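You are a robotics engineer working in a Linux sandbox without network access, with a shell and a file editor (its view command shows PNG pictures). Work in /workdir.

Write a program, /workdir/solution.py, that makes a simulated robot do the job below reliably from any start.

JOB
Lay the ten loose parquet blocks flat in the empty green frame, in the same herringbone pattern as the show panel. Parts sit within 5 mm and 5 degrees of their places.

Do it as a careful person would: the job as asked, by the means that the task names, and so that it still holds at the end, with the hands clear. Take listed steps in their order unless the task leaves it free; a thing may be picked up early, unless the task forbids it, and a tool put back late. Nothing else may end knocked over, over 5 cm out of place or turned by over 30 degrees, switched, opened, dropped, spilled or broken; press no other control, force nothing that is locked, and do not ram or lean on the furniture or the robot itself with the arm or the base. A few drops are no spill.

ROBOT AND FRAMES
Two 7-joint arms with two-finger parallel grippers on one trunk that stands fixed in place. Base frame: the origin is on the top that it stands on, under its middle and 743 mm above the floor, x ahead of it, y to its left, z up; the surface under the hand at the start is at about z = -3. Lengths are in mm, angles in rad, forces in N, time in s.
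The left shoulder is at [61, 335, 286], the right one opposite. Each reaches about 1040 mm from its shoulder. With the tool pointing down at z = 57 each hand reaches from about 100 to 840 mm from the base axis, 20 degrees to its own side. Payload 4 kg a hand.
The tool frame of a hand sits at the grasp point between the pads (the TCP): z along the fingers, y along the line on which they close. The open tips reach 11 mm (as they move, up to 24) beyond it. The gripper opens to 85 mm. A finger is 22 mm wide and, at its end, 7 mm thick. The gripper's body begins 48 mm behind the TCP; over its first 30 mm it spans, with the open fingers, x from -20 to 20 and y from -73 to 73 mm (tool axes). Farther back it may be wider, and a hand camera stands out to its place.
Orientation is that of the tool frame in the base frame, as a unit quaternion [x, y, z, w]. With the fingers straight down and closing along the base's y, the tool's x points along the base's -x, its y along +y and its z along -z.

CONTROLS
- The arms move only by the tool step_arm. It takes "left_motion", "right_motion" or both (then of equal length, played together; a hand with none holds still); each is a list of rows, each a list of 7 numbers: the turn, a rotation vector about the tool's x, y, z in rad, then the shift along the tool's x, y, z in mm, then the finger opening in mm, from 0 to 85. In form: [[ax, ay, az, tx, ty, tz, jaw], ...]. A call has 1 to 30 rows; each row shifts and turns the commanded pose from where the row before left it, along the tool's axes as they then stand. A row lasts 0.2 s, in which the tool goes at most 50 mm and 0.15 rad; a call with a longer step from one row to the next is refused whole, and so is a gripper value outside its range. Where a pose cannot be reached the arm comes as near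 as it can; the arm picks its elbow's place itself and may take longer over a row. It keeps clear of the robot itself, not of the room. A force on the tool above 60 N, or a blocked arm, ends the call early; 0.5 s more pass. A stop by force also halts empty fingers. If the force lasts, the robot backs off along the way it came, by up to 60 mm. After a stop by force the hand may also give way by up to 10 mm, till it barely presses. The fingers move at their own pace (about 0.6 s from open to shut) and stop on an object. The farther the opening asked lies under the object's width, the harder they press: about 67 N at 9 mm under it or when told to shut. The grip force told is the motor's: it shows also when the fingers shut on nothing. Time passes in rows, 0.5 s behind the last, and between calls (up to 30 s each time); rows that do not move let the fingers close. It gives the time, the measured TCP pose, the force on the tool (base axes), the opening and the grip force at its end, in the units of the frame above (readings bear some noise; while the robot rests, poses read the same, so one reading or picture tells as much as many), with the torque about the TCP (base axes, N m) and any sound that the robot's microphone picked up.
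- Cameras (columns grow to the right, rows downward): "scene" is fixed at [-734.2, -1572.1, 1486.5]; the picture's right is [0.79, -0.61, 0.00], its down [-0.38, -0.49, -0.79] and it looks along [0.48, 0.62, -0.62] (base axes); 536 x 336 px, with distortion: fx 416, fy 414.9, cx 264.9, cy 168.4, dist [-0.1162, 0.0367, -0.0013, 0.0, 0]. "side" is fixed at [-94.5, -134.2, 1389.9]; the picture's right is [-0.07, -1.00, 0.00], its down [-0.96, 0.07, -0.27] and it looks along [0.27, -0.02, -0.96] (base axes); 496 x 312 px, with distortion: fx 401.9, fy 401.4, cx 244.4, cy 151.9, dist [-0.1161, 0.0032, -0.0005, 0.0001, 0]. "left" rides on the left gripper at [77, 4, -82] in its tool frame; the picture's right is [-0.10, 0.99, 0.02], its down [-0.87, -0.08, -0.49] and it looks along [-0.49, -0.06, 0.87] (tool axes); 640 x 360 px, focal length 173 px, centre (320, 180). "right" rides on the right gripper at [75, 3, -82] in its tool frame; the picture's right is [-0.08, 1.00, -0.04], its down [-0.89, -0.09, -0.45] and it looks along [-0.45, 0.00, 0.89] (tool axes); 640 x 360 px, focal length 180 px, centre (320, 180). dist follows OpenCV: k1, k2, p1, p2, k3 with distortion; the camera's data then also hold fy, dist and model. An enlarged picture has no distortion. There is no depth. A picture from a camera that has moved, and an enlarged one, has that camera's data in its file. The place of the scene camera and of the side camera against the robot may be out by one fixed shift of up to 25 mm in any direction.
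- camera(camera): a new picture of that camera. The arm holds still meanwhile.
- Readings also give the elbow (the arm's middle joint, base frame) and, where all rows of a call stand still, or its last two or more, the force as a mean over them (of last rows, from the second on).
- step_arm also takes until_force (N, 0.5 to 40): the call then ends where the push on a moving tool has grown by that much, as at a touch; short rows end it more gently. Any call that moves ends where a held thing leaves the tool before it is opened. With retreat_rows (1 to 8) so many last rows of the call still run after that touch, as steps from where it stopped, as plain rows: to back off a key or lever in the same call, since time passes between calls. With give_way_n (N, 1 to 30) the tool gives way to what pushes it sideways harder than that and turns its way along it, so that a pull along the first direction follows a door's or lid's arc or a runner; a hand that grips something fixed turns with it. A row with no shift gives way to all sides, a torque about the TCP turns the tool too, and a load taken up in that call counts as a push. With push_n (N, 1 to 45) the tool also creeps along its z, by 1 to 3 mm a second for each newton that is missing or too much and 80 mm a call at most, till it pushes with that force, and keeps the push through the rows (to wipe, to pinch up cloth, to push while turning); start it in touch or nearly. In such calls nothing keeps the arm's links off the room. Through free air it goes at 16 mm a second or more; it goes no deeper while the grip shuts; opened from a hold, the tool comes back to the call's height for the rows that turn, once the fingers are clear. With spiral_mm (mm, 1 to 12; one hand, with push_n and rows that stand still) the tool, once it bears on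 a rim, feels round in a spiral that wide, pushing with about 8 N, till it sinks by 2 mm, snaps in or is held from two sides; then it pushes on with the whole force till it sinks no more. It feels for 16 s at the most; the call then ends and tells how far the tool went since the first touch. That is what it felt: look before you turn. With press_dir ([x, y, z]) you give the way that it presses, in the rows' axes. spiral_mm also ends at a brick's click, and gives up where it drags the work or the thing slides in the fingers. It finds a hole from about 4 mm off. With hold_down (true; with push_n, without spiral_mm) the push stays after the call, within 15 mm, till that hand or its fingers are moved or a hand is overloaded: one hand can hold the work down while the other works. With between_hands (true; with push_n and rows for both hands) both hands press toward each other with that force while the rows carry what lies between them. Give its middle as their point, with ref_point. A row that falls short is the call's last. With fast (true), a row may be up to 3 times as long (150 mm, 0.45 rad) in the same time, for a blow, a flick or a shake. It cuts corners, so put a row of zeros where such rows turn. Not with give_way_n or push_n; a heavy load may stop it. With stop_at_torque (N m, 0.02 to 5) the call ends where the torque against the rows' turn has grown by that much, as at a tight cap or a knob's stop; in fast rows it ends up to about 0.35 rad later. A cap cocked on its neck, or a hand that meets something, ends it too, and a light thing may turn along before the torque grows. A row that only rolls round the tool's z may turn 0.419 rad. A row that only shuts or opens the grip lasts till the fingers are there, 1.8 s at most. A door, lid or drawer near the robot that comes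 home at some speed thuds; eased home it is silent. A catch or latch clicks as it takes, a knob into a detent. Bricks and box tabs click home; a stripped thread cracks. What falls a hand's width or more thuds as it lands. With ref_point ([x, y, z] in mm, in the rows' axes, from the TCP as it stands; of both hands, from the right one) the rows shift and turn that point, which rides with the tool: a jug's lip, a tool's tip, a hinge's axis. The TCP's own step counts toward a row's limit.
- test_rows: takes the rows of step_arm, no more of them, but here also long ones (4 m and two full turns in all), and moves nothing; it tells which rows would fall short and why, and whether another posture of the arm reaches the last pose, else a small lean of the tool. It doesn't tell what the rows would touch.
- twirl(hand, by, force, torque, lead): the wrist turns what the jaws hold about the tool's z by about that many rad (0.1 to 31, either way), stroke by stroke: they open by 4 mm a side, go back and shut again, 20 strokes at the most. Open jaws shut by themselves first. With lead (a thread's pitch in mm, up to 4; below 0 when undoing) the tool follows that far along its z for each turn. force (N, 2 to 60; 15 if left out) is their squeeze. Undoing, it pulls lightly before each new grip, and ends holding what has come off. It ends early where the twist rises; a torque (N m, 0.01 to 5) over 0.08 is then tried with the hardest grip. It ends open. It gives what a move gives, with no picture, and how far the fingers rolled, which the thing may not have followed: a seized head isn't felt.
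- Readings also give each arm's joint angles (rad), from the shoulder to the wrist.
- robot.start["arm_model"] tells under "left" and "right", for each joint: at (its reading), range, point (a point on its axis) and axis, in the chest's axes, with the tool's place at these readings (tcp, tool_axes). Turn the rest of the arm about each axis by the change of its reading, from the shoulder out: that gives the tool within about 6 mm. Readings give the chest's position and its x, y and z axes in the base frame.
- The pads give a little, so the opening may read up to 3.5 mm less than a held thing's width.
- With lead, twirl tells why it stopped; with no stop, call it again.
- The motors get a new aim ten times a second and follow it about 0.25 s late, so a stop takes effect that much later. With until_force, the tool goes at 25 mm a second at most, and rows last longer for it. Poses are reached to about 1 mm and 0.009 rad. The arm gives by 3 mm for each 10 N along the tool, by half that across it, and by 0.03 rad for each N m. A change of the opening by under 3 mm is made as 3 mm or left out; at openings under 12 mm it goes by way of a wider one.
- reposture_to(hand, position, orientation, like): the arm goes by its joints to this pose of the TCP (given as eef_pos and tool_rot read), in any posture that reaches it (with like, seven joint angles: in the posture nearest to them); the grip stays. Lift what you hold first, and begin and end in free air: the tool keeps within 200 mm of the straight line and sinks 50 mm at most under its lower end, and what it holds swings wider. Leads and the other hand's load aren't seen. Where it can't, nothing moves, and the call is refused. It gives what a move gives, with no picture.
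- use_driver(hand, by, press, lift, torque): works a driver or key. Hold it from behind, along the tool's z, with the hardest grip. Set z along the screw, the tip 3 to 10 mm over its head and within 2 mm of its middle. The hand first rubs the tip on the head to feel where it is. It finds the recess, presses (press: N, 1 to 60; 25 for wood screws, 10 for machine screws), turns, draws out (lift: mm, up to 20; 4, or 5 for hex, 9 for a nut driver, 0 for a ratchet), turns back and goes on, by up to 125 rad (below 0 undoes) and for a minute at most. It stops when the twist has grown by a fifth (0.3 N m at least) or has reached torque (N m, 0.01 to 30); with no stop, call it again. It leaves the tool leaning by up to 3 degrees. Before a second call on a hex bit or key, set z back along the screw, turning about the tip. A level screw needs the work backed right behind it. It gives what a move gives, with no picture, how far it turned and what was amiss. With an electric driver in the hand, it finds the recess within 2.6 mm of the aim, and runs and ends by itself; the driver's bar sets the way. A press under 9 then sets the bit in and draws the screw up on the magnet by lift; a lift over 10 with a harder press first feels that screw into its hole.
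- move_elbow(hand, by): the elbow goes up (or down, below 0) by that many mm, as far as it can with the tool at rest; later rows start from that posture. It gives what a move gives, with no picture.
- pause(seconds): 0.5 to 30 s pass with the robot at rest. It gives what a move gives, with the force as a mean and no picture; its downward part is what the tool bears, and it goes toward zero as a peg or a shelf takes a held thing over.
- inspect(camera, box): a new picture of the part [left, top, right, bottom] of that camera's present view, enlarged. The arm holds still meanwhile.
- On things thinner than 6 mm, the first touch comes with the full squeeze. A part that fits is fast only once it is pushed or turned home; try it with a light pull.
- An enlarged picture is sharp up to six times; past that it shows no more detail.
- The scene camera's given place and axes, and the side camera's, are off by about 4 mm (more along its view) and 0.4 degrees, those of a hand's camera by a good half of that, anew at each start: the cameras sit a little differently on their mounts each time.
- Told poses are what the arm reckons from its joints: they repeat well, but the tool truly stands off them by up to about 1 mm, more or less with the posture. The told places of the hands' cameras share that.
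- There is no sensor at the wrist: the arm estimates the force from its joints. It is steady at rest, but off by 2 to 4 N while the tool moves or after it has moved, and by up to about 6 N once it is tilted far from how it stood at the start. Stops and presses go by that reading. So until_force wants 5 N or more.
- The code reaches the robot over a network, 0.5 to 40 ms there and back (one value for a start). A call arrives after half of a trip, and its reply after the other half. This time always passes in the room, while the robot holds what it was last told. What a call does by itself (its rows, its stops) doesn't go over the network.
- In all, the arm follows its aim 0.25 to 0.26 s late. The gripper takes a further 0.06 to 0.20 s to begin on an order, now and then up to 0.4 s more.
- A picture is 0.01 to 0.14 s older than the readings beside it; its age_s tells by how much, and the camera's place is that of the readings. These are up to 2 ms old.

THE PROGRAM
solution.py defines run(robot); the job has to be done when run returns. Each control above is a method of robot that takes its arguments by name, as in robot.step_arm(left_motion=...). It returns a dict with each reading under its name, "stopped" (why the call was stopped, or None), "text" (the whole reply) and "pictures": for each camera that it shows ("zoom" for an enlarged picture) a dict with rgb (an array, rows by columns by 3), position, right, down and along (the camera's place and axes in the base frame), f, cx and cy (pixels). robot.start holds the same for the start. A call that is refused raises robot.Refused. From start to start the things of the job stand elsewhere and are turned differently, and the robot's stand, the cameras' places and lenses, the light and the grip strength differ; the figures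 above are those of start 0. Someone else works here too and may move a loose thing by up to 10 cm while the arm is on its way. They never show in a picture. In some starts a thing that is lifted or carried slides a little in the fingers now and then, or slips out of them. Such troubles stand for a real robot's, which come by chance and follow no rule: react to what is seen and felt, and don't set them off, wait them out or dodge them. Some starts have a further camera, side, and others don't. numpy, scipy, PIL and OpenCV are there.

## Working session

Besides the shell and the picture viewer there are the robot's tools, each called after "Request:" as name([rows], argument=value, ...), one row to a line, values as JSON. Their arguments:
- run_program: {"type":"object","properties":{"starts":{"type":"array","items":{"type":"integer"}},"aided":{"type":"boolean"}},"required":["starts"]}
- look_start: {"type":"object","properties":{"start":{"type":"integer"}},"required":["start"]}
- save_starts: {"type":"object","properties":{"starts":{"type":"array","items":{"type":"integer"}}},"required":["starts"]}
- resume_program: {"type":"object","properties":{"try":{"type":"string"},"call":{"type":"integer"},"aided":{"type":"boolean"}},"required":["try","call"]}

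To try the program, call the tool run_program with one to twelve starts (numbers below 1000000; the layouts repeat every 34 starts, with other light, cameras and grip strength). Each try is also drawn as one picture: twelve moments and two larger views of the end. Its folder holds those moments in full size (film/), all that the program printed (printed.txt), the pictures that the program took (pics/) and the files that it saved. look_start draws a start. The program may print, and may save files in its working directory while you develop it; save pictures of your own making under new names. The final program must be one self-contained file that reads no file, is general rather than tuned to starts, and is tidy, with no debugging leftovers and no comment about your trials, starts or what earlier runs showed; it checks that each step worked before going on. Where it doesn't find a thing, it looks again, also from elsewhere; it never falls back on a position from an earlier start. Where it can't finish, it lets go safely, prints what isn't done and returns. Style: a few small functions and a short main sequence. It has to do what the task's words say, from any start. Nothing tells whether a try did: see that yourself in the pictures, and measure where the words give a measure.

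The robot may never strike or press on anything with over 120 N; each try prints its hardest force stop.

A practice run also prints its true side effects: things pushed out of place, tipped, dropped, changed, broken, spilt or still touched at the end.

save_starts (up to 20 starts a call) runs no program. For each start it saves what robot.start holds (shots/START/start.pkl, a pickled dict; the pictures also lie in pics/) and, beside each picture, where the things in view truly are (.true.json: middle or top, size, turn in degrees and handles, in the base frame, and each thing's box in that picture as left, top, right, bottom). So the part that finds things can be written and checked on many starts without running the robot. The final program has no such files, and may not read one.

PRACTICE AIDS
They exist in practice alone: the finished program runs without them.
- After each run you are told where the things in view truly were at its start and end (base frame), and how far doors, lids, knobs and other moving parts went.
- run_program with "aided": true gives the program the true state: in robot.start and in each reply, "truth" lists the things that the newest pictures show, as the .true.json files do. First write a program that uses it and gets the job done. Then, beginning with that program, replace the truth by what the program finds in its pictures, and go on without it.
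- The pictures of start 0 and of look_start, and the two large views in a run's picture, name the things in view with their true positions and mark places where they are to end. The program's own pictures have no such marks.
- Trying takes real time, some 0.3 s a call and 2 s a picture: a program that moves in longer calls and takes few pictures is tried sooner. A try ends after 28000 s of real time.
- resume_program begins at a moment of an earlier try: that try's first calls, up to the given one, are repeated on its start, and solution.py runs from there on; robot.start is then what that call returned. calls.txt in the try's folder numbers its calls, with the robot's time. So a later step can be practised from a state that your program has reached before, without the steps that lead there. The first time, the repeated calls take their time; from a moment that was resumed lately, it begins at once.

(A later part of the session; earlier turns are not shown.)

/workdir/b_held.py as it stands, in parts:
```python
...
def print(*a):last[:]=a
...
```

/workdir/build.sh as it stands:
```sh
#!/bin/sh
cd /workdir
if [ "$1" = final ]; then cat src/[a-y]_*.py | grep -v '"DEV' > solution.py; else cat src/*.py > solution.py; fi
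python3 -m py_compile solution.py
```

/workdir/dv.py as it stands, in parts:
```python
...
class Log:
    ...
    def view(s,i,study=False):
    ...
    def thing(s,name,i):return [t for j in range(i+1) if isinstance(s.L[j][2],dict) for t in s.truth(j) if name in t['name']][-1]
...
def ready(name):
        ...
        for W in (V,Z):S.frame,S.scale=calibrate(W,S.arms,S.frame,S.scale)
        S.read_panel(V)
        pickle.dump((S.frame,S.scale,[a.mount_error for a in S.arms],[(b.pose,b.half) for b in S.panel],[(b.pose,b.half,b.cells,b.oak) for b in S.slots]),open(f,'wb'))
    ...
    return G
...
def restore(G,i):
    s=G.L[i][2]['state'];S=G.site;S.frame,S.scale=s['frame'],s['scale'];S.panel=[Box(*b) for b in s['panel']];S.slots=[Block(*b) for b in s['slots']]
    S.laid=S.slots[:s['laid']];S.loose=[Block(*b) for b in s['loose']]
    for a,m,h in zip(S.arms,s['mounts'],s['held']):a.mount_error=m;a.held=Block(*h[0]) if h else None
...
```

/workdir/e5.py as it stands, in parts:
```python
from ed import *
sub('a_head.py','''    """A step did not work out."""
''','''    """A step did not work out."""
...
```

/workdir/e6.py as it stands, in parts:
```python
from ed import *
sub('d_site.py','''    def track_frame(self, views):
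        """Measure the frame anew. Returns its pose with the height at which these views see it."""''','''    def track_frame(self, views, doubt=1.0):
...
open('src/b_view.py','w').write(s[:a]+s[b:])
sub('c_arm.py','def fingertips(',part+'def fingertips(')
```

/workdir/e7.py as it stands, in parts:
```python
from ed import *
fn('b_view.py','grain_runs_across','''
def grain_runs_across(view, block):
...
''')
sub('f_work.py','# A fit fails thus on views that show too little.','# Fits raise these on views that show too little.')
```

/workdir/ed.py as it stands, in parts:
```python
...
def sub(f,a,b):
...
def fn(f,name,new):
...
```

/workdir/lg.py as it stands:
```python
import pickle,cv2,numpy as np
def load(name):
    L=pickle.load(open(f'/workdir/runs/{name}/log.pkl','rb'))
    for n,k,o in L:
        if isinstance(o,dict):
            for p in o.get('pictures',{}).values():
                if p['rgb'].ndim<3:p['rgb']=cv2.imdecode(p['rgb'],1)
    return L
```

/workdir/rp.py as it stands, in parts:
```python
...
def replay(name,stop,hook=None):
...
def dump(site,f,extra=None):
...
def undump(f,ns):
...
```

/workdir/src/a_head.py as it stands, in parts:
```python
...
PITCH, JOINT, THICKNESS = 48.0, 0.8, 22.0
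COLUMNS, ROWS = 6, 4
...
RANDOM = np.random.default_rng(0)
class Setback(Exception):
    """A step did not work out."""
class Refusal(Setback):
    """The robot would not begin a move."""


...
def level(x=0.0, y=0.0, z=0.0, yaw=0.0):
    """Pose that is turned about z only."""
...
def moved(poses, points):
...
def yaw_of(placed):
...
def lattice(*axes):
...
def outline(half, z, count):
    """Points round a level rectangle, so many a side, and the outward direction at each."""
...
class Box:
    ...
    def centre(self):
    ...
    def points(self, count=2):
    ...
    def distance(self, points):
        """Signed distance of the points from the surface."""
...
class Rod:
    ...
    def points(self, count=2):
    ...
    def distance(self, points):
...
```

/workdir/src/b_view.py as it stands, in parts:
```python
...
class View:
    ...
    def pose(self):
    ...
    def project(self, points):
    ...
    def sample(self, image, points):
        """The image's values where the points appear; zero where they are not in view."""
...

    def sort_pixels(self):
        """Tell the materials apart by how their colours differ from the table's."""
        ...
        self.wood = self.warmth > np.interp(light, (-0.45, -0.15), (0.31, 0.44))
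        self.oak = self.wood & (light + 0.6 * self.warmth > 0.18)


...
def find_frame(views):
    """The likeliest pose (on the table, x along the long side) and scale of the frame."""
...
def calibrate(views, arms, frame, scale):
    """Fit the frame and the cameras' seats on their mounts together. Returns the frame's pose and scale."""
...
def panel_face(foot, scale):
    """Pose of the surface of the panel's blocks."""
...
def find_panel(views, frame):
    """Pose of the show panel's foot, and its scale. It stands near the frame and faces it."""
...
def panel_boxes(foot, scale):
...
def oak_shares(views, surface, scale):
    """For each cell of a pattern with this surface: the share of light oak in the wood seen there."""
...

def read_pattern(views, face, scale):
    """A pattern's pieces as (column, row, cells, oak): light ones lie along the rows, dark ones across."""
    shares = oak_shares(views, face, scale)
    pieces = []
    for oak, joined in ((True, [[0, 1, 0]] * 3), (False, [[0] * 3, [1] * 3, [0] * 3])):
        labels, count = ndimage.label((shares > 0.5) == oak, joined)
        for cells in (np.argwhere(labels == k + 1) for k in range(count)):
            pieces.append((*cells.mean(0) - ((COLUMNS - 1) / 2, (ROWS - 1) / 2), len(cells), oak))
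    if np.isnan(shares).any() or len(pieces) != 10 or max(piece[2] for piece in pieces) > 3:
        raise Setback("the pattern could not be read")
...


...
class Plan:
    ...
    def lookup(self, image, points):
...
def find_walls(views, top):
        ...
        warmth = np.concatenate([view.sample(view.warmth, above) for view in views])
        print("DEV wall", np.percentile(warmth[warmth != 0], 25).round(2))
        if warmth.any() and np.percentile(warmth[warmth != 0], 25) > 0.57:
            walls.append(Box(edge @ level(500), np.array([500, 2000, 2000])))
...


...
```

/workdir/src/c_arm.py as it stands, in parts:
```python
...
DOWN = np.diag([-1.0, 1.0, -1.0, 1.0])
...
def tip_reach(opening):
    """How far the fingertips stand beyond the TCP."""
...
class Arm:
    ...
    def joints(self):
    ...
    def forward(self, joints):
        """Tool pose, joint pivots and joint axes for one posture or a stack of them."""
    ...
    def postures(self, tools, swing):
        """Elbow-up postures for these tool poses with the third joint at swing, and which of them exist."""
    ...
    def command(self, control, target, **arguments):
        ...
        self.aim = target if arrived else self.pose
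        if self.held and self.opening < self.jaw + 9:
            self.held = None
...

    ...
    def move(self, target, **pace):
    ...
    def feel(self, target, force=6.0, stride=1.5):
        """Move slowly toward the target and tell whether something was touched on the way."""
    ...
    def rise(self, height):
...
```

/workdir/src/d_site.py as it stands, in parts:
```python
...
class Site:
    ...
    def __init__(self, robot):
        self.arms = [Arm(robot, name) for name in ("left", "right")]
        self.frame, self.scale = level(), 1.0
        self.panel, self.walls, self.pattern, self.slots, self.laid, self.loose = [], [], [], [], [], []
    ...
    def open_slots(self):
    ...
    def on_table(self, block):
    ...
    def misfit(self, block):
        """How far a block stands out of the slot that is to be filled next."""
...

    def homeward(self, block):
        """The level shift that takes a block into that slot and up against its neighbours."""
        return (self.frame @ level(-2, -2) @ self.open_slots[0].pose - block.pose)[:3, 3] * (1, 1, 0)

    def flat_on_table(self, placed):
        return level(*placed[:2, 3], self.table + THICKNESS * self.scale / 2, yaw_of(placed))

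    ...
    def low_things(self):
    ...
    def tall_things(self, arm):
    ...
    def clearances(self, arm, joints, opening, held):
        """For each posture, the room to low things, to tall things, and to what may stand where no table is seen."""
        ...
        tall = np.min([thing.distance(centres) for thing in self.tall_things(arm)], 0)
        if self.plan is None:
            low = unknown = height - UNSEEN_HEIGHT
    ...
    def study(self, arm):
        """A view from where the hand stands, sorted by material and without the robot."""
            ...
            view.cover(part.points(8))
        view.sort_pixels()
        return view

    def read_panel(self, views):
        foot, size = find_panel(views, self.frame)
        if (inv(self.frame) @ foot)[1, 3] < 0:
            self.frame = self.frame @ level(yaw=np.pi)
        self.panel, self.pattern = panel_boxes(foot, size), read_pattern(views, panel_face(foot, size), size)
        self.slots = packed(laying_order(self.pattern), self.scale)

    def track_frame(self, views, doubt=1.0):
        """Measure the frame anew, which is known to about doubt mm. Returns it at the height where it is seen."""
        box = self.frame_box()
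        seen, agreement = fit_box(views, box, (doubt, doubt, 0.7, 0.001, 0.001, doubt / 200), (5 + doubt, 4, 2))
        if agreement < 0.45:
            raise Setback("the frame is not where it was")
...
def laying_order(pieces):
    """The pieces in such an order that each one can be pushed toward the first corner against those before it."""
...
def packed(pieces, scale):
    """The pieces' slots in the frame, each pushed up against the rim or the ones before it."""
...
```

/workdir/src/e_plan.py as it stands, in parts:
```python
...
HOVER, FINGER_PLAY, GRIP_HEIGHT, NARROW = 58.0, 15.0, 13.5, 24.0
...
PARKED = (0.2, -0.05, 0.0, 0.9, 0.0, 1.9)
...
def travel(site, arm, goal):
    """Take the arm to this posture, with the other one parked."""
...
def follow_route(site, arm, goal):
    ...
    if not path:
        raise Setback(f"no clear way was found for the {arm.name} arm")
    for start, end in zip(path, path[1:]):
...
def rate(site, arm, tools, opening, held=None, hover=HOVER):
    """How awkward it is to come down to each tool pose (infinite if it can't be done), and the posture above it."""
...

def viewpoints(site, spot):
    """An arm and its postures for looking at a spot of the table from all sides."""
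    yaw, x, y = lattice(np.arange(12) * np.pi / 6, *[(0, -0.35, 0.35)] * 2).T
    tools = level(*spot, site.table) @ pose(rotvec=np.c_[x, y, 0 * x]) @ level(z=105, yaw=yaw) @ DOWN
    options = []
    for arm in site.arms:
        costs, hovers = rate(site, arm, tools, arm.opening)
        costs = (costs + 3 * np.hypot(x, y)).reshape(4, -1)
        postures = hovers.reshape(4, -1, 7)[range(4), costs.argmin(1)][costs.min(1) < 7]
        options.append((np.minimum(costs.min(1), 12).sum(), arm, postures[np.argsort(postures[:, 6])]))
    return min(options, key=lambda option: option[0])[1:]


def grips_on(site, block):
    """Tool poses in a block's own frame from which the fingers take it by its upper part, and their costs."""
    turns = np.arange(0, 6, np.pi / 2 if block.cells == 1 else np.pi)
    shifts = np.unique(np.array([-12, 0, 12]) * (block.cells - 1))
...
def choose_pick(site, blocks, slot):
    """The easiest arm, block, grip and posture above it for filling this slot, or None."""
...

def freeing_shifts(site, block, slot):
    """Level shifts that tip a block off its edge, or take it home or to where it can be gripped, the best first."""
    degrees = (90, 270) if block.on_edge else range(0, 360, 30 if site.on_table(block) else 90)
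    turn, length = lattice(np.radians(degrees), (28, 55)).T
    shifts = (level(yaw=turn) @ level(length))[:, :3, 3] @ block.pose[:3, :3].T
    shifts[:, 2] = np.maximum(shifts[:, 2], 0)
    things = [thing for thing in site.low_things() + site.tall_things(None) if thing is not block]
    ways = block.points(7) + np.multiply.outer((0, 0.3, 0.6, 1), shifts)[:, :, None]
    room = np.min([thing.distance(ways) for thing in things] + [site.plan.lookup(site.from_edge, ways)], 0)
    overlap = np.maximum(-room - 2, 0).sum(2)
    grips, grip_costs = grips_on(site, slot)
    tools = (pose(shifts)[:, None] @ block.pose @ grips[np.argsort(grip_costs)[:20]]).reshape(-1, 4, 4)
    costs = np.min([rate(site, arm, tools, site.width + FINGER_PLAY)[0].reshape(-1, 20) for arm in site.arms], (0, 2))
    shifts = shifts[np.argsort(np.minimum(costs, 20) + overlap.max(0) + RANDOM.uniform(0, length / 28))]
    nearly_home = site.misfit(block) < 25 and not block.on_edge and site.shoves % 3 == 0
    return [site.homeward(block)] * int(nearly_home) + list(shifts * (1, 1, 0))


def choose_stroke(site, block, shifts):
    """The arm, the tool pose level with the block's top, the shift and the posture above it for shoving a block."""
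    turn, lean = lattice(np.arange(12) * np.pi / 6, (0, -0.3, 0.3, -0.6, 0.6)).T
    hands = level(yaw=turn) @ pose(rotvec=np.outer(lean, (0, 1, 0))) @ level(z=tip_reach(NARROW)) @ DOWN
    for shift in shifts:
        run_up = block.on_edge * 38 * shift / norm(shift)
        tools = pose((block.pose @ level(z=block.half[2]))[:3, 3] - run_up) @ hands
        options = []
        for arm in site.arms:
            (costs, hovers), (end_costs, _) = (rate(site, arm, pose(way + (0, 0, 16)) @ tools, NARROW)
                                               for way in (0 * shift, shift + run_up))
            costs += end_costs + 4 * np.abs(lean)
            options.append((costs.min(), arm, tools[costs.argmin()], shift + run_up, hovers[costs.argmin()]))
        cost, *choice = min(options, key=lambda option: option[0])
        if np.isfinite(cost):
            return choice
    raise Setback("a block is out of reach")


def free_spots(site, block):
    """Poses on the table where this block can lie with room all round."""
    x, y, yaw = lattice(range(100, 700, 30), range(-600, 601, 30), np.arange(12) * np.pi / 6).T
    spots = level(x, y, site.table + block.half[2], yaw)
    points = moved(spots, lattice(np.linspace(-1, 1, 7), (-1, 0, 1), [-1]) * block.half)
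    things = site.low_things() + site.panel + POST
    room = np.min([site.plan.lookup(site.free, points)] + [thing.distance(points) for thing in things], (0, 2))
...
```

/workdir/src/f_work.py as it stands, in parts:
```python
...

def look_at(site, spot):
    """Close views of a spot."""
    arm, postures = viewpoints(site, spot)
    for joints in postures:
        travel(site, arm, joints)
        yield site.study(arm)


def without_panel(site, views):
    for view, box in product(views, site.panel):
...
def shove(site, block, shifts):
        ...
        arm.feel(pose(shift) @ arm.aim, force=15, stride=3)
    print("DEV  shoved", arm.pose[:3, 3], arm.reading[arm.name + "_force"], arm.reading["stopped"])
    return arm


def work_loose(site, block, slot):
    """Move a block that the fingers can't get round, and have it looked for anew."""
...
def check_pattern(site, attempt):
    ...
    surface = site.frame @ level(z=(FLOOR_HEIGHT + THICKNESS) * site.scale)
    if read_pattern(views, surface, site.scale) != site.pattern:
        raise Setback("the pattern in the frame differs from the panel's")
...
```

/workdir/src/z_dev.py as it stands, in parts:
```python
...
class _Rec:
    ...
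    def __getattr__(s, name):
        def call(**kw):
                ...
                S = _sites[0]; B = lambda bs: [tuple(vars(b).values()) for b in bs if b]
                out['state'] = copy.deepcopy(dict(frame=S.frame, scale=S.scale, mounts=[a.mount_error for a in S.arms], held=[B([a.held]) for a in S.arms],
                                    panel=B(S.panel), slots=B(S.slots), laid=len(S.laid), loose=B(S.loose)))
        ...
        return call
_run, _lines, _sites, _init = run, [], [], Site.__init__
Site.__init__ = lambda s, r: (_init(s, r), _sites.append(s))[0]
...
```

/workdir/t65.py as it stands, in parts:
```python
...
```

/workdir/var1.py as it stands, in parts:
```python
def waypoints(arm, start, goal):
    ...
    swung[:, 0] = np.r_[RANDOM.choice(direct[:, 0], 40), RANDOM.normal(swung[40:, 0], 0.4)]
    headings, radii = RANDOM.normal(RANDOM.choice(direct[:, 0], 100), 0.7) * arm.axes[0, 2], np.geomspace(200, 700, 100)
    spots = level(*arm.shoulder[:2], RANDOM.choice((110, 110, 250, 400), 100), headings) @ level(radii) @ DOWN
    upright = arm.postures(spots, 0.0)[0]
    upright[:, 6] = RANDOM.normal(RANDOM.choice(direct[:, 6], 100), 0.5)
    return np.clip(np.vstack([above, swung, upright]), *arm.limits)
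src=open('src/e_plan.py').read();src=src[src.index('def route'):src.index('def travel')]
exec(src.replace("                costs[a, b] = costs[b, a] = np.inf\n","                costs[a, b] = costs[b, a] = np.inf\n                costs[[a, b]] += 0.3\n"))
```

```bash
cd /workdir && cat > t66.py <<'E'
exec(open('dv.py').read())
from rp import undump
site,(n,goal)=undump('site_020_start23810_53.pkl',globals());arm=site.arms[n=='right']
hs=np.linspace(1.1,2.7,9)
for z in (0,60,120,330,600):
    q=np.repeat(arm.postures(level(z=z)@arm.forward(goal[None])[0],0.)[0],9,0);q[:,0]=hs
    c=site.clearances(arm,q,85,None);print(z,c[:,1].round(),c[:,2].round())
for q7 in (-2,0,2):
  for P in (PARKED[1:],(-0.4,0,0.9,0,1.9),(-0.3,0,1.3,0,1.95),(-0.2,0,0.3,0,0)):
    q=np.array([np.r_[h,P,q7] for h in hs]);c=site.clearances(arm,q,85,None);print(q7,P,c[:,1].round(),c[:,2].min().round(),arm.forward(q[0])[0][2,3].round())
E
python3 t66.py
```

```text
0 [53. 58. 50. 33. 15. 11. 15. 29. 53.] [206. 208. 203. 199. 185. 172. 145.  95.  43.]
60 [58. 58. 58. 56. 26. 24. 27. 31. 58.] [196. 194. 190. 184. 175. 166. 145.  95.  43.]
120 [58. 58. 58. 58. 39. 30. 38. 31. 58.] [173. 171. 170. 168. 163. 161. 145.  95.  43.]
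330 [58. 58. 58. 58. 58. 58. 58. 58. 58.] [110. 115. 119. 130. 139. 149. 147.  95.  43.]
600 [58. 58. 58. 58. 58. 58. 58. 58. 58.] [184. 181. 176. 173. 169. 163. 147.  95.  45.]
-2 (-0.05, 0.0, 0.9, 0.0, 1.9) [58. 58. 58. 58. 58. 23.  1. 51. 58.] 46.0 628.0
-2 (-0.4, 0, 0.9, 0, 1.9) [58. 58. 58. 58. 58. 58. 58. 58. 58.] 5.0 721.0
-2 (-0.3, 0, 1.3, 0, 1.95) [58. 58. 58. 58. 58. 58. 58. 58. 58.] 41.0 554.0
-2 (-0.2, 0, 0.3, 0, 0) [58. 58. 58. 58. 58. 58. 58. 58. 58.] 79.0 1319.0
0 (-0.05, 0.0, 0.9, 0.0, 1.9) [58. 58. 58. 58. 45. 25.  3. 51. 58.] 7.0 628.0
0 (-0.4, 0, 0.9, 0, 1.9) [58. 58. 58. 58. 58. 58. 58. 58. 58.] 5.0 721.0
0 (-0.3, 0, 1.3, 0, 1.95) [58. 58. 58. 58. 58. 58. 58. 58. 58.] 41.0 554.0
0 (-0.2, 0, 0.3, 0, 0) [58. 58. 58. 58. 58. 58. 58. 58. 58.] 79.0 1319.0
2 (-0.05, 0.0, 0.9, 0.0, 1.9) [58. 58. 58. 58. 55.  3. 29. 58. 58.] 7.0 628.0
2 (-0.4, 0, 0.9, 0, 1.9) [58. 58. 58. 58. 58. 58. 58. 58. 58.] 5.0 721.0
2 (-0.3, 0, 1.3, 0, 1.95) [58. 58. 58. 58. 58. 58. 58. 58. 58.] 41.0 554.0
2 (-0.2, 0, 0.3, 0, 0) [58. 58. 58. 58. 58. 58. 58. 58. 58.] 79.0 1319.0
```

```bash
cd /workdir && python3 - <<'E'
s=open('var1.py').read().split("src=open")[0]
s+='''
def route(site, arm, goal, wanted):
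    """Postures that lead to the goal with this much room to everything; none if no way is found."""
    ends = np.array([arm.joints, goal])
    room_at_ends = site.clearances(arm, ends, arm.opening, arm.held)

    def clear(joints):
        away = np.abs(joints[:, None] - ends).max(2, keepdims=True)
        asked = np.minimum(wanted, (room_at_ends + away * (50, 30, 0)).min(1)) - (1, 1, 10)
        return (site.clearances(arm, joints, arm.opening, arm.held) >= asked).all(1)

    nodes = waypoints(arm, *ends)
    nodes = np.vstack([ends, nodes[clear(nodes)]])
    spans = np.abs(nodes[:, None] - nodes).max(2)
    costs = spans + 0.4 + bool(arm.held) * arm.forward(nodes)[0][:, 2, 3] / 100
    checked, blocked = set(), Counter()
    for _ in range(150):
        path, onward = [0], dijkstra(costs, indices=1, return_predecessors=True)[1]
        while path[-1] not in (1, -9999):
            path.append(onward[path[-1]])
        if path[-1] != 1:
            break
        for a, b in set(zip(path, path[1:])) - checked:
            if not clear(np.linspace(nodes[a], nodes[b], int(spans[a, b] / 0.025) + 3)).all():
                break
            checked.add((a, b))
        else:
            return list(nodes[path])
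        costs[a, b] = costs[b, a] = np.inf
        blocked.update((a, b))
        for node, share in product([node for node in (a, b) if blocked[node] == 6], np.geomspace(0.03, 0.85, 12)):
            others = np.flatnonzero(np.isfinite(costs[node]))
            others = others[~clear(nodes[node] + share * (nodes[others] - nodes[node]))]
            costs[node, others] = costs[others, node] = np.inf
    return []
'''
open('var1.py','w').write(s)
E
python3 t65.py var1.py
```

```text
[ 133.  193.  -94. -508.] [ 1.5  -2.26] [0. 0.] [  71.   30.  127.   79.   58. -152.] 0
[ 492.   50.  -75. -537.] [ 0.93 -2.  ] [0. 0.] [  52.   58.  215.   79.   58. -147.] 0
[-130.  140. -121. -544.] [ 1.74 -2.49] [0. 0.] [  78.   30.    3.   86.   58. -141.] 0
[ -73.  204.  -94. -183.] [1.76 2.36] [0. 0.] [ 86.  48.  -2.  65.  58. 109.] 4
[-140.   81.   -3. -585.] [ 1.73 -2.56] [-0.5 -0.5] [  78.   18.  -41.   78.   58. -111.] 5
[ 386.   -3.  -58. -480.] [ 0.72 -2.28] [0. 0.] [  65.   58.  215.   83.   58. -146.] 0
[ 285.  -66.    4. -539.] [ 0.72 -2.06] [0. 0.] [ 62.  58. 224.  81.  58. -86.] 0
444442022222300333023006230 7 124
[521. 254. -70. 326.] [0.92 1.81] [0. 0.] [85. 58. 87. 83. 14. -1.] 5
[175.  24. -95. 313.] [0.99 1.76] [ 0.  -0.5] [ 83.  58. 110.  87.  18.   3.] 3
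[ 475.   -6. -149. -302.] [0.68 2.72] [ 0.  -0.5] [  58.   58.  159.   84.   58. -167.] 3
444200232342423333322403442 3 33
```

```bash
cd /workdir && python3 - <<'E'
from ed import *
s=open('var1.py').read()
i=s.index('def route')
w=s[:i].replace("""    headings, radii = RANDOM.normal(RANDOM.choice(direct[:, 0], 100), 0.7) * arm.axes[0, 2], np.geomspace(200, 700, 100)
    spots = level(*arm.shoulder[:2], RANDOM.choice((110, 110, 250, 400), 100), headings) @ level(radii) @ DOWN
    upright = arm.postures(spots, 0.0)[0]
    upright[:, 6] = RANDOM.normal(RANDOM.choice(direct[:, 6], 100), 0.5)
""","""    headings, rolls = (RANDOM.normal(RANDOM.choice(direct[:, k], 100), 0.6) for k in (0, 6))
    axis = level(*arm.shoulder[:2], RANDOM.choice((110, 110, 250, 400), 100), headings * arm.axes[0, 2])
    upright = arm.postures(axis @ level(np.geomspace(200, 700, 100)) @ DOWN, 0.0)[0]
    upright[:, 6] = rolls
""")
fn('e_plan.py','waypoints',w)
fn('e_plan.py','route',s[i:].replace('''    """Postures that lead to the goal with this much room to everything; none if no way is found."""''','''    """Postures that lead to the goal with this much room to everything; none if no way is found.

    Legs are checked only when the best way needs them; all legs of a waypoint at once if it is often in a blocked one.
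    """'''))
sub('e_plan.py','raise Setback(f"no clear way','raise Refusal(f"no clear way')
sub('a_head.py','"""The robot would not begin a move."""','"""A move could not be begun."""')
fn('e_plan.py','viewpoints','''
def viewpoints(site, spot):
    """An arm and its postures for looking at a spot of the table from all sides, past the panel."""
    yaw, x, y, scatter = lattice(np.arange(12) * np.pi / 6, *[(0, -0.35, 0.35)] * 2, (0, 30, 60)).T
    aside, target = RANDOM.normal(0, scatter, (2, len(yaw))), np.r_[spot, site.table]
    tools = pose(target) @ level(*aside) @ pose(rotvec=np.c_[x, y, 0 * x]) @ level(z=105, yaw=yaw) @ DOWN
    options = []
    for arm in site.arms:
        costs, hovers = rate(site, arm, tools, arm.opening)
        sights = np.linspace((level(z=HOVER) @ tools @ arm.camera)[:, :3, 3], target + (0, 0, THICKNESS), 12)[:-1]
        hidden = np.min([box.distance(sights) for box in site.panel[2:]], (0, 1)) < 8
        costs = (costs + 3 * np.hypot(x, y) + norm(aside, axis=0) / 30 + 7 * hidden).reshape(4, -1)
        postures = hovers.reshape(4, -1, 7)[range(4), costs.argmin(1)][costs.min(1) < 7]
        options.append((np.minimum(costs.min(1), 12).sum(), arm, postures[np.argsort(postures[:, 6])]))
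    return min(options, key=lambda option: option[0])[1:]
''')
fn('f_work.py','look_at','''
def look_at(site, spot):
    """Close views of a spot."""
    arm, postures = viewpoints(site, spot)
    for joints in postures:
        with suppress(Refusal):
            travel(site, arm, joints)
            yield site.study(arm)
''')
sub('c_arm.py','''        if self.held and self.opening < self.jaw + 9:''','''        if self.held and (self.opening < self.jaw + 9 or "left the tool" in str(self.reading["stopped"])):''')
sub('d_site.py','if self.plan is None:','if self.from_tall is None:')
sub('b_view.py','''        print("DEV wall", np.percentile(warmth[warmth != 0], 25).round(2))\n''','')
sub('f_work.py','< 24:','< 40:')
E
cat > t60.py <<'E'
from rp import *
name,stop=sys.argv[1],int(sys.argv[2])
def hook(ns,site,r):
    old=ns['work_loose']
    def wl(site,block,slot):
        print(r.i,block.centre);dump(site,f'shove_{name}_{r.i}.pkl',(block,slot));old(site,block,slot)
    ns['work_loose']=wl
replay(name,stop,hook)
E
(python3 t60.py 020_start13604 565 &  (python3 t60.py 020_start34016 325; python3 t60.py 020_start37421 333); wait); ls shove_*
```

```text
153 [ 650.04099503 -282.34109306    5.68209724]
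211 [ 644.66709211 -335.7980289     5.68209724]
241 [ 666.830302   -352.44728081    9.37119037]
322 [94.0583775  19.63137742  5.68209724]
331 [620.97502076  11.2081738    9.66174296]
287 [435.55906314 307.66696707  17.9863332 ]
318 [457.44956836 310.09160783   9.64347238]
471 [452.19971688 310.83033829   5.52473417]
501 [434.70575381 328.23647847   5.52473417]
532 [422.99598422 350.74194556   5.52473417]
562 [450.13973478 336.02271656   5.52473417]
shove_020_start13604_287.pkl
shove_020_start13604_318.pkl
shove_020_start13604_471.pkl
shove_020_start13604_501.pkl
shove_020_start13604_532.pkl
shove_020_start13604_562.pkl
shove_020_start34016_153.pkl
shove_020_start34016_211.pkl
shove_020_start34016_241.pkl
shove_020_start34016_322.pkl
shove_020_start37421_331.pkl
```

```bash
cd /workdir && python3 - <<'E'
from ed import *
sub('c_arm.py','''        if self.held and (self.opening < self.jaw + 9 or "left the tool" in str(self.reading["stopped"])):''','''        if self.held and self.opening < self.jaw + 9:''')
fn('e_plan.py','freeing_shifts','''
def freeing_shifts(site, block, slot):
    """Level shifts that tip a block off its edge, or take it home or to where it can be gripped, the best first."""
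    degrees = (90, 270) if block.on_edge else range(0, 360, 15 if site.on_table(block) else 90)
    turn, length = lattice(np.radians(degrees), (28, 55, 90, 130)[:2 if block.on_edge else 4]).T
    shifts = (level(yaw=turn) @ level(length))[:, :3, 3] @ block.pose[:3, :3].T
    shifts[:, 2] = np.maximum(shifts[:, 2], 0)
    things = [thing for thing in site.low_things() + site.tall_things(None) if thing is not block]
    ways = block.points(7) + np.multiply.outer((0, 0.3, 0.6, 1), shifts)[:, :, None]
    room = np.min([thing.distance(ways) for thing in things] + [site.plan.lookup(site.from_edge, ways)], 0)
    overlap = np.maximum(-room - 2, 0).sum(2).max(0)
    headroom = np.min([thing.distance(block.centre + shifts) for thing in site.tall_things(None)], 0).clip(0, 120)
    grips, grip_costs = grips_on(site, slot)
    tools = (pose(shifts)[:, None] @ block.pose @ grips[np.argsort(grip_costs)[:12]]).reshape(-1, 4, 4)
    rated = [rate(site, arm, tools, site.width + 2 * FINGER_PLAY)[0].reshape(-1, 12) for arm in site.arms]
    costs = np.min(rated, (0, 2)).clip(0, 20) + overlap - headroom / 25 + RANDOM.uniform(length / 100, length / 40)
    nearly_home = site.misfit(block) < 28 and not block.on_edge and site.shoves % 4 < 2
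    return [site.homeward(block)] * int(nearly_home) + list(shifts[np.argsort(costs)] * (1, 1, 0))
''')
E
cat > t67.py <<'E'
exec(open('dv.py').read())
from rp import undump
for f in sorted(glob.glob('shove_*')):
    site,(block,slot)=undump(f,globals());t0=time.process_time()
    if len(sys.argv)>1:site.loose.remove(block)
    sh=freeing_shifts(site,block,slot);arm,tool,shift,h=choose_stroke(site,block,sh)
    if len(sys.argv)>1:site.loose.append(block)
    c=block.centre.copy();block.pose=pose(shift)@block.pose
    print(f[15:-4],c.round(),round(np.degrees(yaw_of(block.pose))),np.round(sh[:3])[:,:2].ravel(),shift.round(),bool(choose_pick(site,[block],slot)),round(time.process_time()-t0,1))
E
python3 t67.py; python3 t67.py r
```

```text
13604_287 [436. 308.  18.] 94 [-28.  -2.  28.   2. -54.  -4.] [66.  5.  0.] False 3.0
13604_318 [457. 310.  10.] 88 [-27.   1.  -2. -55.  -1. -28.] [-27.   1.   0.] True 1.9
13604_471 [452. 311.   6.] 88 [-27.  -6. -28.   1. -27.   8.] [-27.  -6.   0.] False 3.9
13604_501 [435. 328.   6.] 89 [-31. 126.   3. 130. -21.  87.] [-31. 126.   0.] True 3.6
13604_532 [423. 351.   6.] 89 [  2. 130.  36. 125. -22.  87.] [  2. 130.   0.] True 3.4
13604_562 [450. 336.   6.] 90 [-33. 126.   1. 130. -44.  78.] [-33. 126.   0.] True 4.3
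34016_153 [ 650. -282.    6.] 79 [ 81. -39.  88. -17.  99. -85.] [  43. -123.    0.] True 13.0
34016_211 [ 645. -336.    6.] 78 [109.  71.  87.  97.  86.  28.] [ 28. -86.   0.] True 11.3
34016_241 [ 667. -352.    9.] 79 [ 88. -17.  24. 128.  27.  -5.] [ 88. -17.   0.] True 1.7
34016_322 [94. 20.  6.] 67 [  89.  -12.   49. -120.   44.   33.] [ 89. -12.   0.] True 4.9
37421_331 [621.  11.  10.] 171 [   9.  -90.  -82. -101.   46. -122.] [  9. -90.   0.] True 5.2
13604_287 [436. 308.  18.] 94 [-28.  -2.  28.   2. -54.  -4.] [66.  5.  0.] False 2.8
13604_318 [457. 310.  10.] 88 [-27.   1.  -2. -55.  -1. -28.] [-27.   1.   0.] True 2.4
13604_471 [452. 311.   6.] 88 [-27.  -6. -28.   1. -27.   8.] [-27.  -6.   0.] False 6.3
13604_501 [435. 328.   6.] 89 [-31. 126.   3. 130. -21.  87.] [-31. 126.   0.] True 4.8
13604_532 [423. 351.   6.] 89 [  2. 130.  36. 125. -22.  87.] [  2. 130.   0.] True 3.5
13604_562 [450. 336.   6.] 90 [-33. 126.   1. 130. -44.  78.] [-33. 126.   0.] True 3.8
34016_153 [ 650. -282.    6.] 79 [ 81. -39.  68. -59.  88. -17.] [  43. -123.    0.] True 11.6
34016_211 [ 645. -336.    6.] 78 [109.  71.  86.  28.  87.  97.] [ 49. -25.   0.] True 9.6
34016_241 [ 667. -352.    9.] 79 [ 54. -10.  88. -17.  27.  -5.] [ 54. -10.   0.] True 1.7
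34016_322 [94. 20.  6.] 67 [  89.  -12.   49. -120.   44.   33.] [ 89. -12.   0.] True 3.6
37421_331 [621.  11.  10.] 171 [   9.  -90.  -82. -101.   46. -122.] [  9. -90.   0.] True 3.6
```

```bash
cd /workdir && python3 - <<'E'
from ed import *
fn('e_plan.py','choose_stroke','''
def choose_stroke(site, block, shifts):
    """The arm, the tool pose level with the block's top, the shift and the posture above it for shoving a block.

    A steeply leaning block that is to slide down is taken by its ridge, where the fingertips don't slip off.
    """
    turn, lean = lattice(np.arange(12) * np.pi / 6 + yaw_of(block.pose), (0, -0.3, 0.3, -0.6, 0.6)).T
    hands = level(yaw=turn) @ pose(rotvec=np.outer(lean, (0, 1, 0))) @ level(z=tip_reach(NARROW)) @ DOWN
    top = moved(block.pose, outline(block.half, block.half[2], 4)[0])
    ridge = top[np.argsort(top[:, 2])[-4:]]
    for shift in shifts:
        ahead = shift / norm(shift)
        run_up, downhill = block.on_edge * 38 * ahead, not block.on_edge and block.pose[:3, 2] @ ahead > 0.2
        tools = pose((ridge if downhill else top).mean(0) - run_up) @ hands
        options = []
        for arm in site.arms:
            way = pose(np.linspace(0, shift + run_up, 3) + (0, 0, 16))[:, None] @ tools
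            costs, hovers = rate(site, arm, way.reshape(-1, 4, 4), NARROW)
            costs = costs.reshape(3, -1).sum(0) + 4 * np.abs(lean) + 8 * downhill * np.abs(hands[:, :3, 1] @ ahead)
            options.append((costs.min(), arm, tools[costs.argmin()], shift + run_up, hovers[costs.argmin()]))
        cost, *choice = min(options, key=lambda option: option[0])
        if np.isfinite(cost):
            return choice
    raise Setback("a block is out of reach")
''')
fn('d_site.py','homeward','''
    def homeward(self, block):
        """The level shift that takes a block down into that slot and up against its neighbours."""
        shift = (self.frame @ level(-2, -2) @ self.open_slots[0].pose - block.pose)[:3, 3] + 8 * block.pose[:3, 2]
        return shift * (1, 1, 0) * (1 + 2 / norm(shift[:2]))
''')
s=open('src/z_dev.py').read()
s=s.replace("_run, _lines,","""WEDGE = (3, 6, 8, 9)
_ease, _wedged = ease_in, set()
def ease_in(site, arm, slot, seated):
    n = len(site.laid)
    if n not in WEDGE or n in _wedged: return _ease(site, arm, slot, seated)
    _wedged.add(n); d = RANDOM.uniform(8, 19)
    arm.feel(pose(site.frame[:3, :3] @ ((1.2, -d, 27) if slot.oak else (-d, 1.2, 27))) @ seated, force=10)
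    j = arm.jaw; print('DEV drop wedge', n, d)
    arm.robot.step_arm(**{arm.name + '_motion': [[0] * 6 + [80]] * 3 + [[0] * 5 + [-30, 80], [0] * 6 + [j]]})
    arm.move(level(z=30) @ arm.aim); arm.move(arm.aim)
_run, _lines,""")
open('src/z_dev.py','w').write(s)
E
python3 t67.py | head -3
cat > t68.py <<'E'
exec(open('dv.py').read())
G=Log('020_start10203');S=G.site;ims=[]
for k in range(3):
    P=G.pics[12*k:12*k+12]
    V=[G.view(i,True) for i in P[::2]];Z=[G.view(i) for i in P[1::2]]
    S.frame,S.scale=find_frame(V)
    for W in (V,Z):S.frame,S.scale=calibrate(W,S.arms,S.frame,S.scale)
    foot,size=find_panel(V,S.frame);print(foot[:3,3],np.degrees(yaw_of(foot)),size,S.scale);print(oak_shares(V,panel_face(foot,size),size).T)
    if k==0:
        for v in V:
            im=v.raw[...,::-1].copy();m=im.copy();m[v.wood]=(255,0,0);m[v.oak]=(0,0,255);m[v.clear==0]//=3
            pts=v.project(moved(panel_face(foot,size),lattice(np.arange(6)-2.5,np.arange(4)-1.5,[0])*48*size))
            for p in pts:cv2.circle(im,tuple(p.round().astype(int)),1,(0,255,0),-1)
            ims.append(np.hstack([im,m]))
cv2.imwrite('v/a.png',cv2.resize(np.vstack(ims),None,fx=.7,fy=.7,interpolation=cv2.INTER_AREA))
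E
python3 t68.py
```

```text
13604_287 [436. 308.  18.] 94 [-28.  -2.  28.   2. -54.  -4.] [66.  5.  0.] False 2.0
13604_318 [457. 310.  10.] 88 [-27.   1.  -2. -55.  -1. -28.] [ -2. -55.   0.] False 3.0
13604_471 [452. 311.   6.] 88 [-27.  -6. -28.   1. -27.   8.] [-27.  -6.   0.] False 5.5
[ 473.11 -263.56   -7.75] 167.79611194120145 1.0397818062951656 0.9583935390880722
[[0.75 0.58 0.42 0.   0.   0.  ]
 [0.   1.   0.98 1.   0.   0.  ]
 [0.   0.   1.   1.   0.96 0.  ]
 [0.   0.   0.   1.   1.   0.91]]
[ 473.23 -262.11   -7.79] 168.52554782419412 1.031362811483403 0.9584392071826024
[[0.58 0.42 0.4  0.   0.   0.  ]
 [0.   1.   1.   1.   0.   0.  ]
 [0.   0.   1.   0.93 0.86 0.  ]
 [0.   0.   0.09 1.   1.   0.84]]
[ 473.06 -264.94  -10.3 ] 167.95490401421304 1.0471077824303112 0.9636956498492003
[[0.96 0.57 0.68 0.   0.   0.  ]
 [0.   1.   0.97 1.   0.   0.  ]
 [0.   0.   1.   0.97 1.   0.  ]
 [0.   0.   0.   1.   1.   1.  ]]
```

View /workdir/v/a.png

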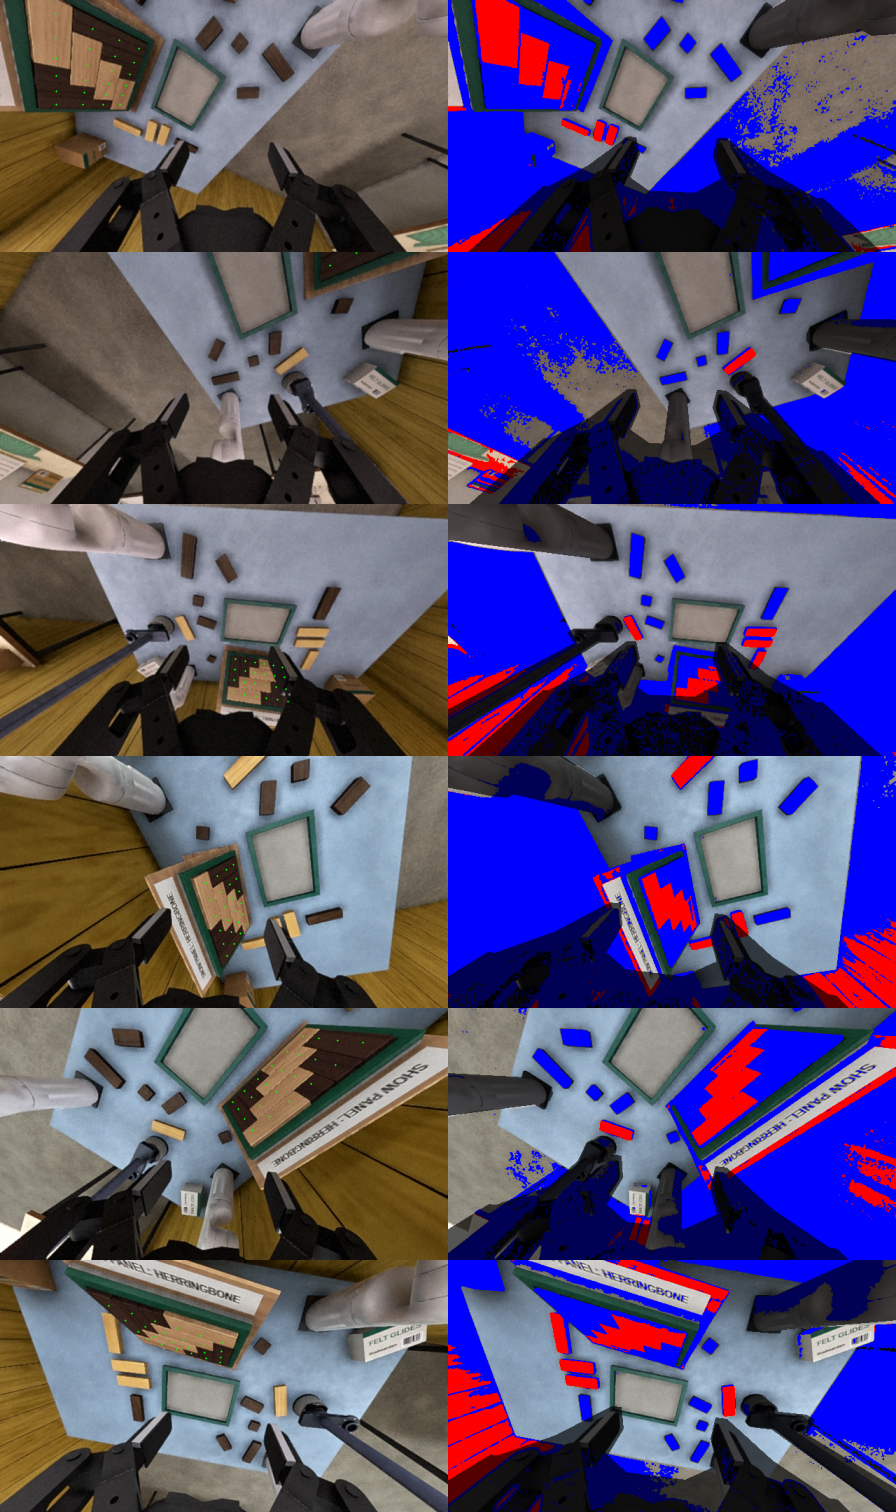

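```bash
cd /workdir && python3 - <<'E'
from ed import *
sub('b_view.py',"        self.oak = self.wood & (light + 0.6 * self.warmth > 0.18)","        self.tone = self.wood * (light + 0.6 * self.warmth)\n        self.oak = self.tone > 0.18")
fn('b_view.py','oak_shares','''
def cell_tones(views, surface, scale):
    """For each cell of a pattern with this surface: how light the wood is that is seen there."""
    cells = lattice(np.arange(COLUMNS) - (COLUMNS - 1) / 2, np.arange(ROWS) - (ROWS - 1) / 2, [0])
    spots = (cells[:, None] + lattice(*[(-0.25, 0, 0.25)] * 2, [0])) * PITCH * scale
    tone = sum(view.sample(view.tone, moved(surface, spots)).sum(1) for view in views)
    wood = sum(view.sample(view.wood, moved(surface, spots)).sum(1) for view in views)
    return np.where(wood >= 5, tone / np.maximum(wood, 1), np.nan).reshape(COLUMNS, ROWS)
''')
sub('b_view.py',"""    shares = oak_shares(views, face, scale)
    pieces = []
""","""    tones = cell_tones(views, face, scale)
    light, pieces = tones > np.percentile(tones, (30, 70)).mean(), []
""")
sub('b_view.py',"(shares > 0.5) == oak","light == oak")
sub('b_view.py',"np.isnan(shares)","np.isnan(tones)")
E
cat > t68.py <<'E'
exec(open('dv.py').read())
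ds=[d for d in sorted(glob.glob('runs/01[34]_start*')+glob.glob('runs/020_start*')) if os.path.exists(d+'/log.pkl')]
for d in ds[int(sys.argv[1])::2]:
    G=Log(d[5:]);cams=[i for i in G.pics if G.L[i][0]=='camera'];S=restore(G,cams[7]);out=[]
    for a in S.arms:a.held=None
    V=[G.view(i,True) for i in cams[:6]]
    foot,size=find_panel(V,S.frame);T=[cell_tones(V,panel_face(foot,size),size)]
    S=restore(G,cams[-1]);V=[G.view(i,True) for i in cams[-6:]];T.append(cell_tones(V,S.frame@level(z=34*S.scale),S.scale))
    for t in T:s=np.sort(t.ravel());out+=[s[11],np.percentile(t,(30,70)).mean(),s[12]]
    print(d[14:],np.array(out))
E
(python3 t68.py 0 > o0.txt & python3 t68.py 1 > o1.txt; wait); cat o0.txt o1.txt
```

```text
11 [-0.57 -0.18  0.26 -0.32  0.04  0.48]
23 [-0.67 -0.26  0.19 -0.48 -0.04  0.44]
25 [-0.3   0.08  0.55 -0.13  0.22  0.64]
27 [-0.1   0.31  0.8  -0.02  0.34  0.79]
29 [-0.27  0.27  0.78 -0.1   0.33  0.82]
4 [-0.57 -0.14  0.34   nan   nan   nan]
34 [-0.22  0.22  0.68 -0.09  0.32  0.78]
36 [-0.22  0.19  0.68 -0.1   0.28  0.7 ]
39 [-0.45  0.05  0.55 -0.39  0.03  0.52]
40 [-0.3   0.05  0.46 -0.14  0.17  0.57]
43 [-0.36  0.11  0.6  -0.31  0.1   0.53]
50 [-0.47 -0.08  0.33 -0.44 -0.15  0.24]
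10203 [-0.85 -0.35  0.18   nan   nan   nan]
20409 [-0.53 -0.1   0.37 -0.37 -0.01  0.37]
34016 [-0.4   0.1   0.63 -0.17  0.25  0.76]
13 [-0.43 -0.    0.52 -0.22  0.2   0.71]
24 [-0.36  0.01  0.47 -0.2   0.09  0.44]
26 [-0.5  -0.05  0.41 -0.21  0.11  0.53]
28 [-0.48 -0.1   0.31 -0.21  0.09  0.47]
30 [-0.44  0.04  0.56 -0.28  0.11  0.57]
7 [-0.42  0.06  0.57 -0.12  0.29  0.81]
35 [-0.41  0.03  0.5  -0.24  0.09  0.51]
37 [-0.73 -0.23  0.29 -0.41  0.01  0.5 ]
4 [-0.57 -0.14  0.34 -0.33  0.06  0.53]
42 [-0.35  0.02  0.45 -0.26  0.05  0.43]
44 [-0.25  0.25  0.81 -0.13  0.33  0.83]
55 [-0.43  0.01  0.49 -0.24  0.13  0.62]
13604 [-0.62 -0.12  0.34 -0.34  0.05  0.53]
23810 [-0.31  0.11  0.66 -0.31  0.1   0.57]
37421 [-0.43  0.05  0.56 -0.18  0.22  0.72]
```

```bash
cd /workdir && python3 - <<'E'
from ed import *
sub('b_view.py',"def sort_pixels(self):","def sort_pixels(self, oak_tone):")
sub('b_view.py',"self.oak = self.tone > 0.18","self.oak = self.wood & (self.tone > oak_tone)")
sub('b_view.py',"def read_pattern(views, face, scale):","def read_pattern(tones):")
sub('b_view.py',"""    tones = cell_tones(views, face, scale)
    light, pieces = tones > np.percentile(tones, (30, 70)).mean(), []
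""","""    pieces = []
""")
sub('b_view.py',"light == oak","(tones > tones.mean()) == oak")
sub('d_site.py',"view.sort_pixels()","view.sort_pixels(self.oak_tone)")
sub('d_site.py',"self.frame, self.scale = level(), 1.0","self.frame, self.scale, self.oak_tone = level(), 1.0, 0.0")
fn('d_site.py','read_panel','''
    def read_panel(self, views):
        """Learn the pattern, and the tone that parts light wood from dark. Level faces catch a little more light."""
        foot, size = find_panel(views, self.frame)
        if (inv(self.frame) @ foot)[1, 3] < 0:
            self.frame = self.frame @ level(yaw=np.pi)
        self.panel, tones = panel_boxes(foot, size), cell_tones(views, panel_face(foot, size), size)
        self.pattern = read_pattern(tones)
        self.slots, self.oak_tone = packed(laying_order(self.pattern), self.scale), tones.mean() + 0.1
        for view in views:
            view.sort_pixels(self.oak_tone)
''')
sub('f_work.py',"read_pattern(views, surface, site.scale)","read_pattern(cell_tones(views, surface, site.scale))")
sub('z_dev.py',"dict(frame=S.frame,","dict(oak_tone=S.oak_tone, frame=S.frame,")
s=open('dv.py').read().replace("S.laid=S.slots[:s['laid']];","S.oak_tone=s.get('oak_tone',.18);S.laid=S.slots[:s['laid']];");open('dv.py','w').write(s)
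E
./build.sh; python3 -c "import ast;ast.parse(open('solution.py').read())"; grep -n "def work_loose" -A10 src/f_work.py
```

```text
181:def work_loose(site, block, slot):
182-    """Move a block that the fingers can't get round, and have it looked for anew."""
183-    shifts = freeing_shifts(site, block, slot)
184-    site.shoves += 1
185-    arm = shove(site, block, shifts)
186-    arm.rise(HOVER)
187-    site.doubts.append(arm.pose[:2, 3])
188-    site.surveyed = False
189-
190-
191-def let_go(arm):
```

```bash
cd /workdir && python3 - <<'E'
from ed import *
sub('f_work.py',"""    print("DEV  shoved", arm.pose[:3, 3], arm.reading[arm.name + "_force"], arm.reading["stopped"])
""","""    print("DEV  shoved", arm.pose[:3, 3], arm.reading[arm.name + "_force"], arm.reading["stopped"])
    block.pose = pose(shift) @ block.pose
""")
sub('f_work.py',"""    arm.rise(HOVER)
    site.doubts.append(arm.pose[:2, 3])
""","""    arm.rise(HOVER)
    site.loose.append(block)
    site.doubts.append(arm.pose[:2, 3])
""")
E
./build.sh
```

```text
(no output)
```

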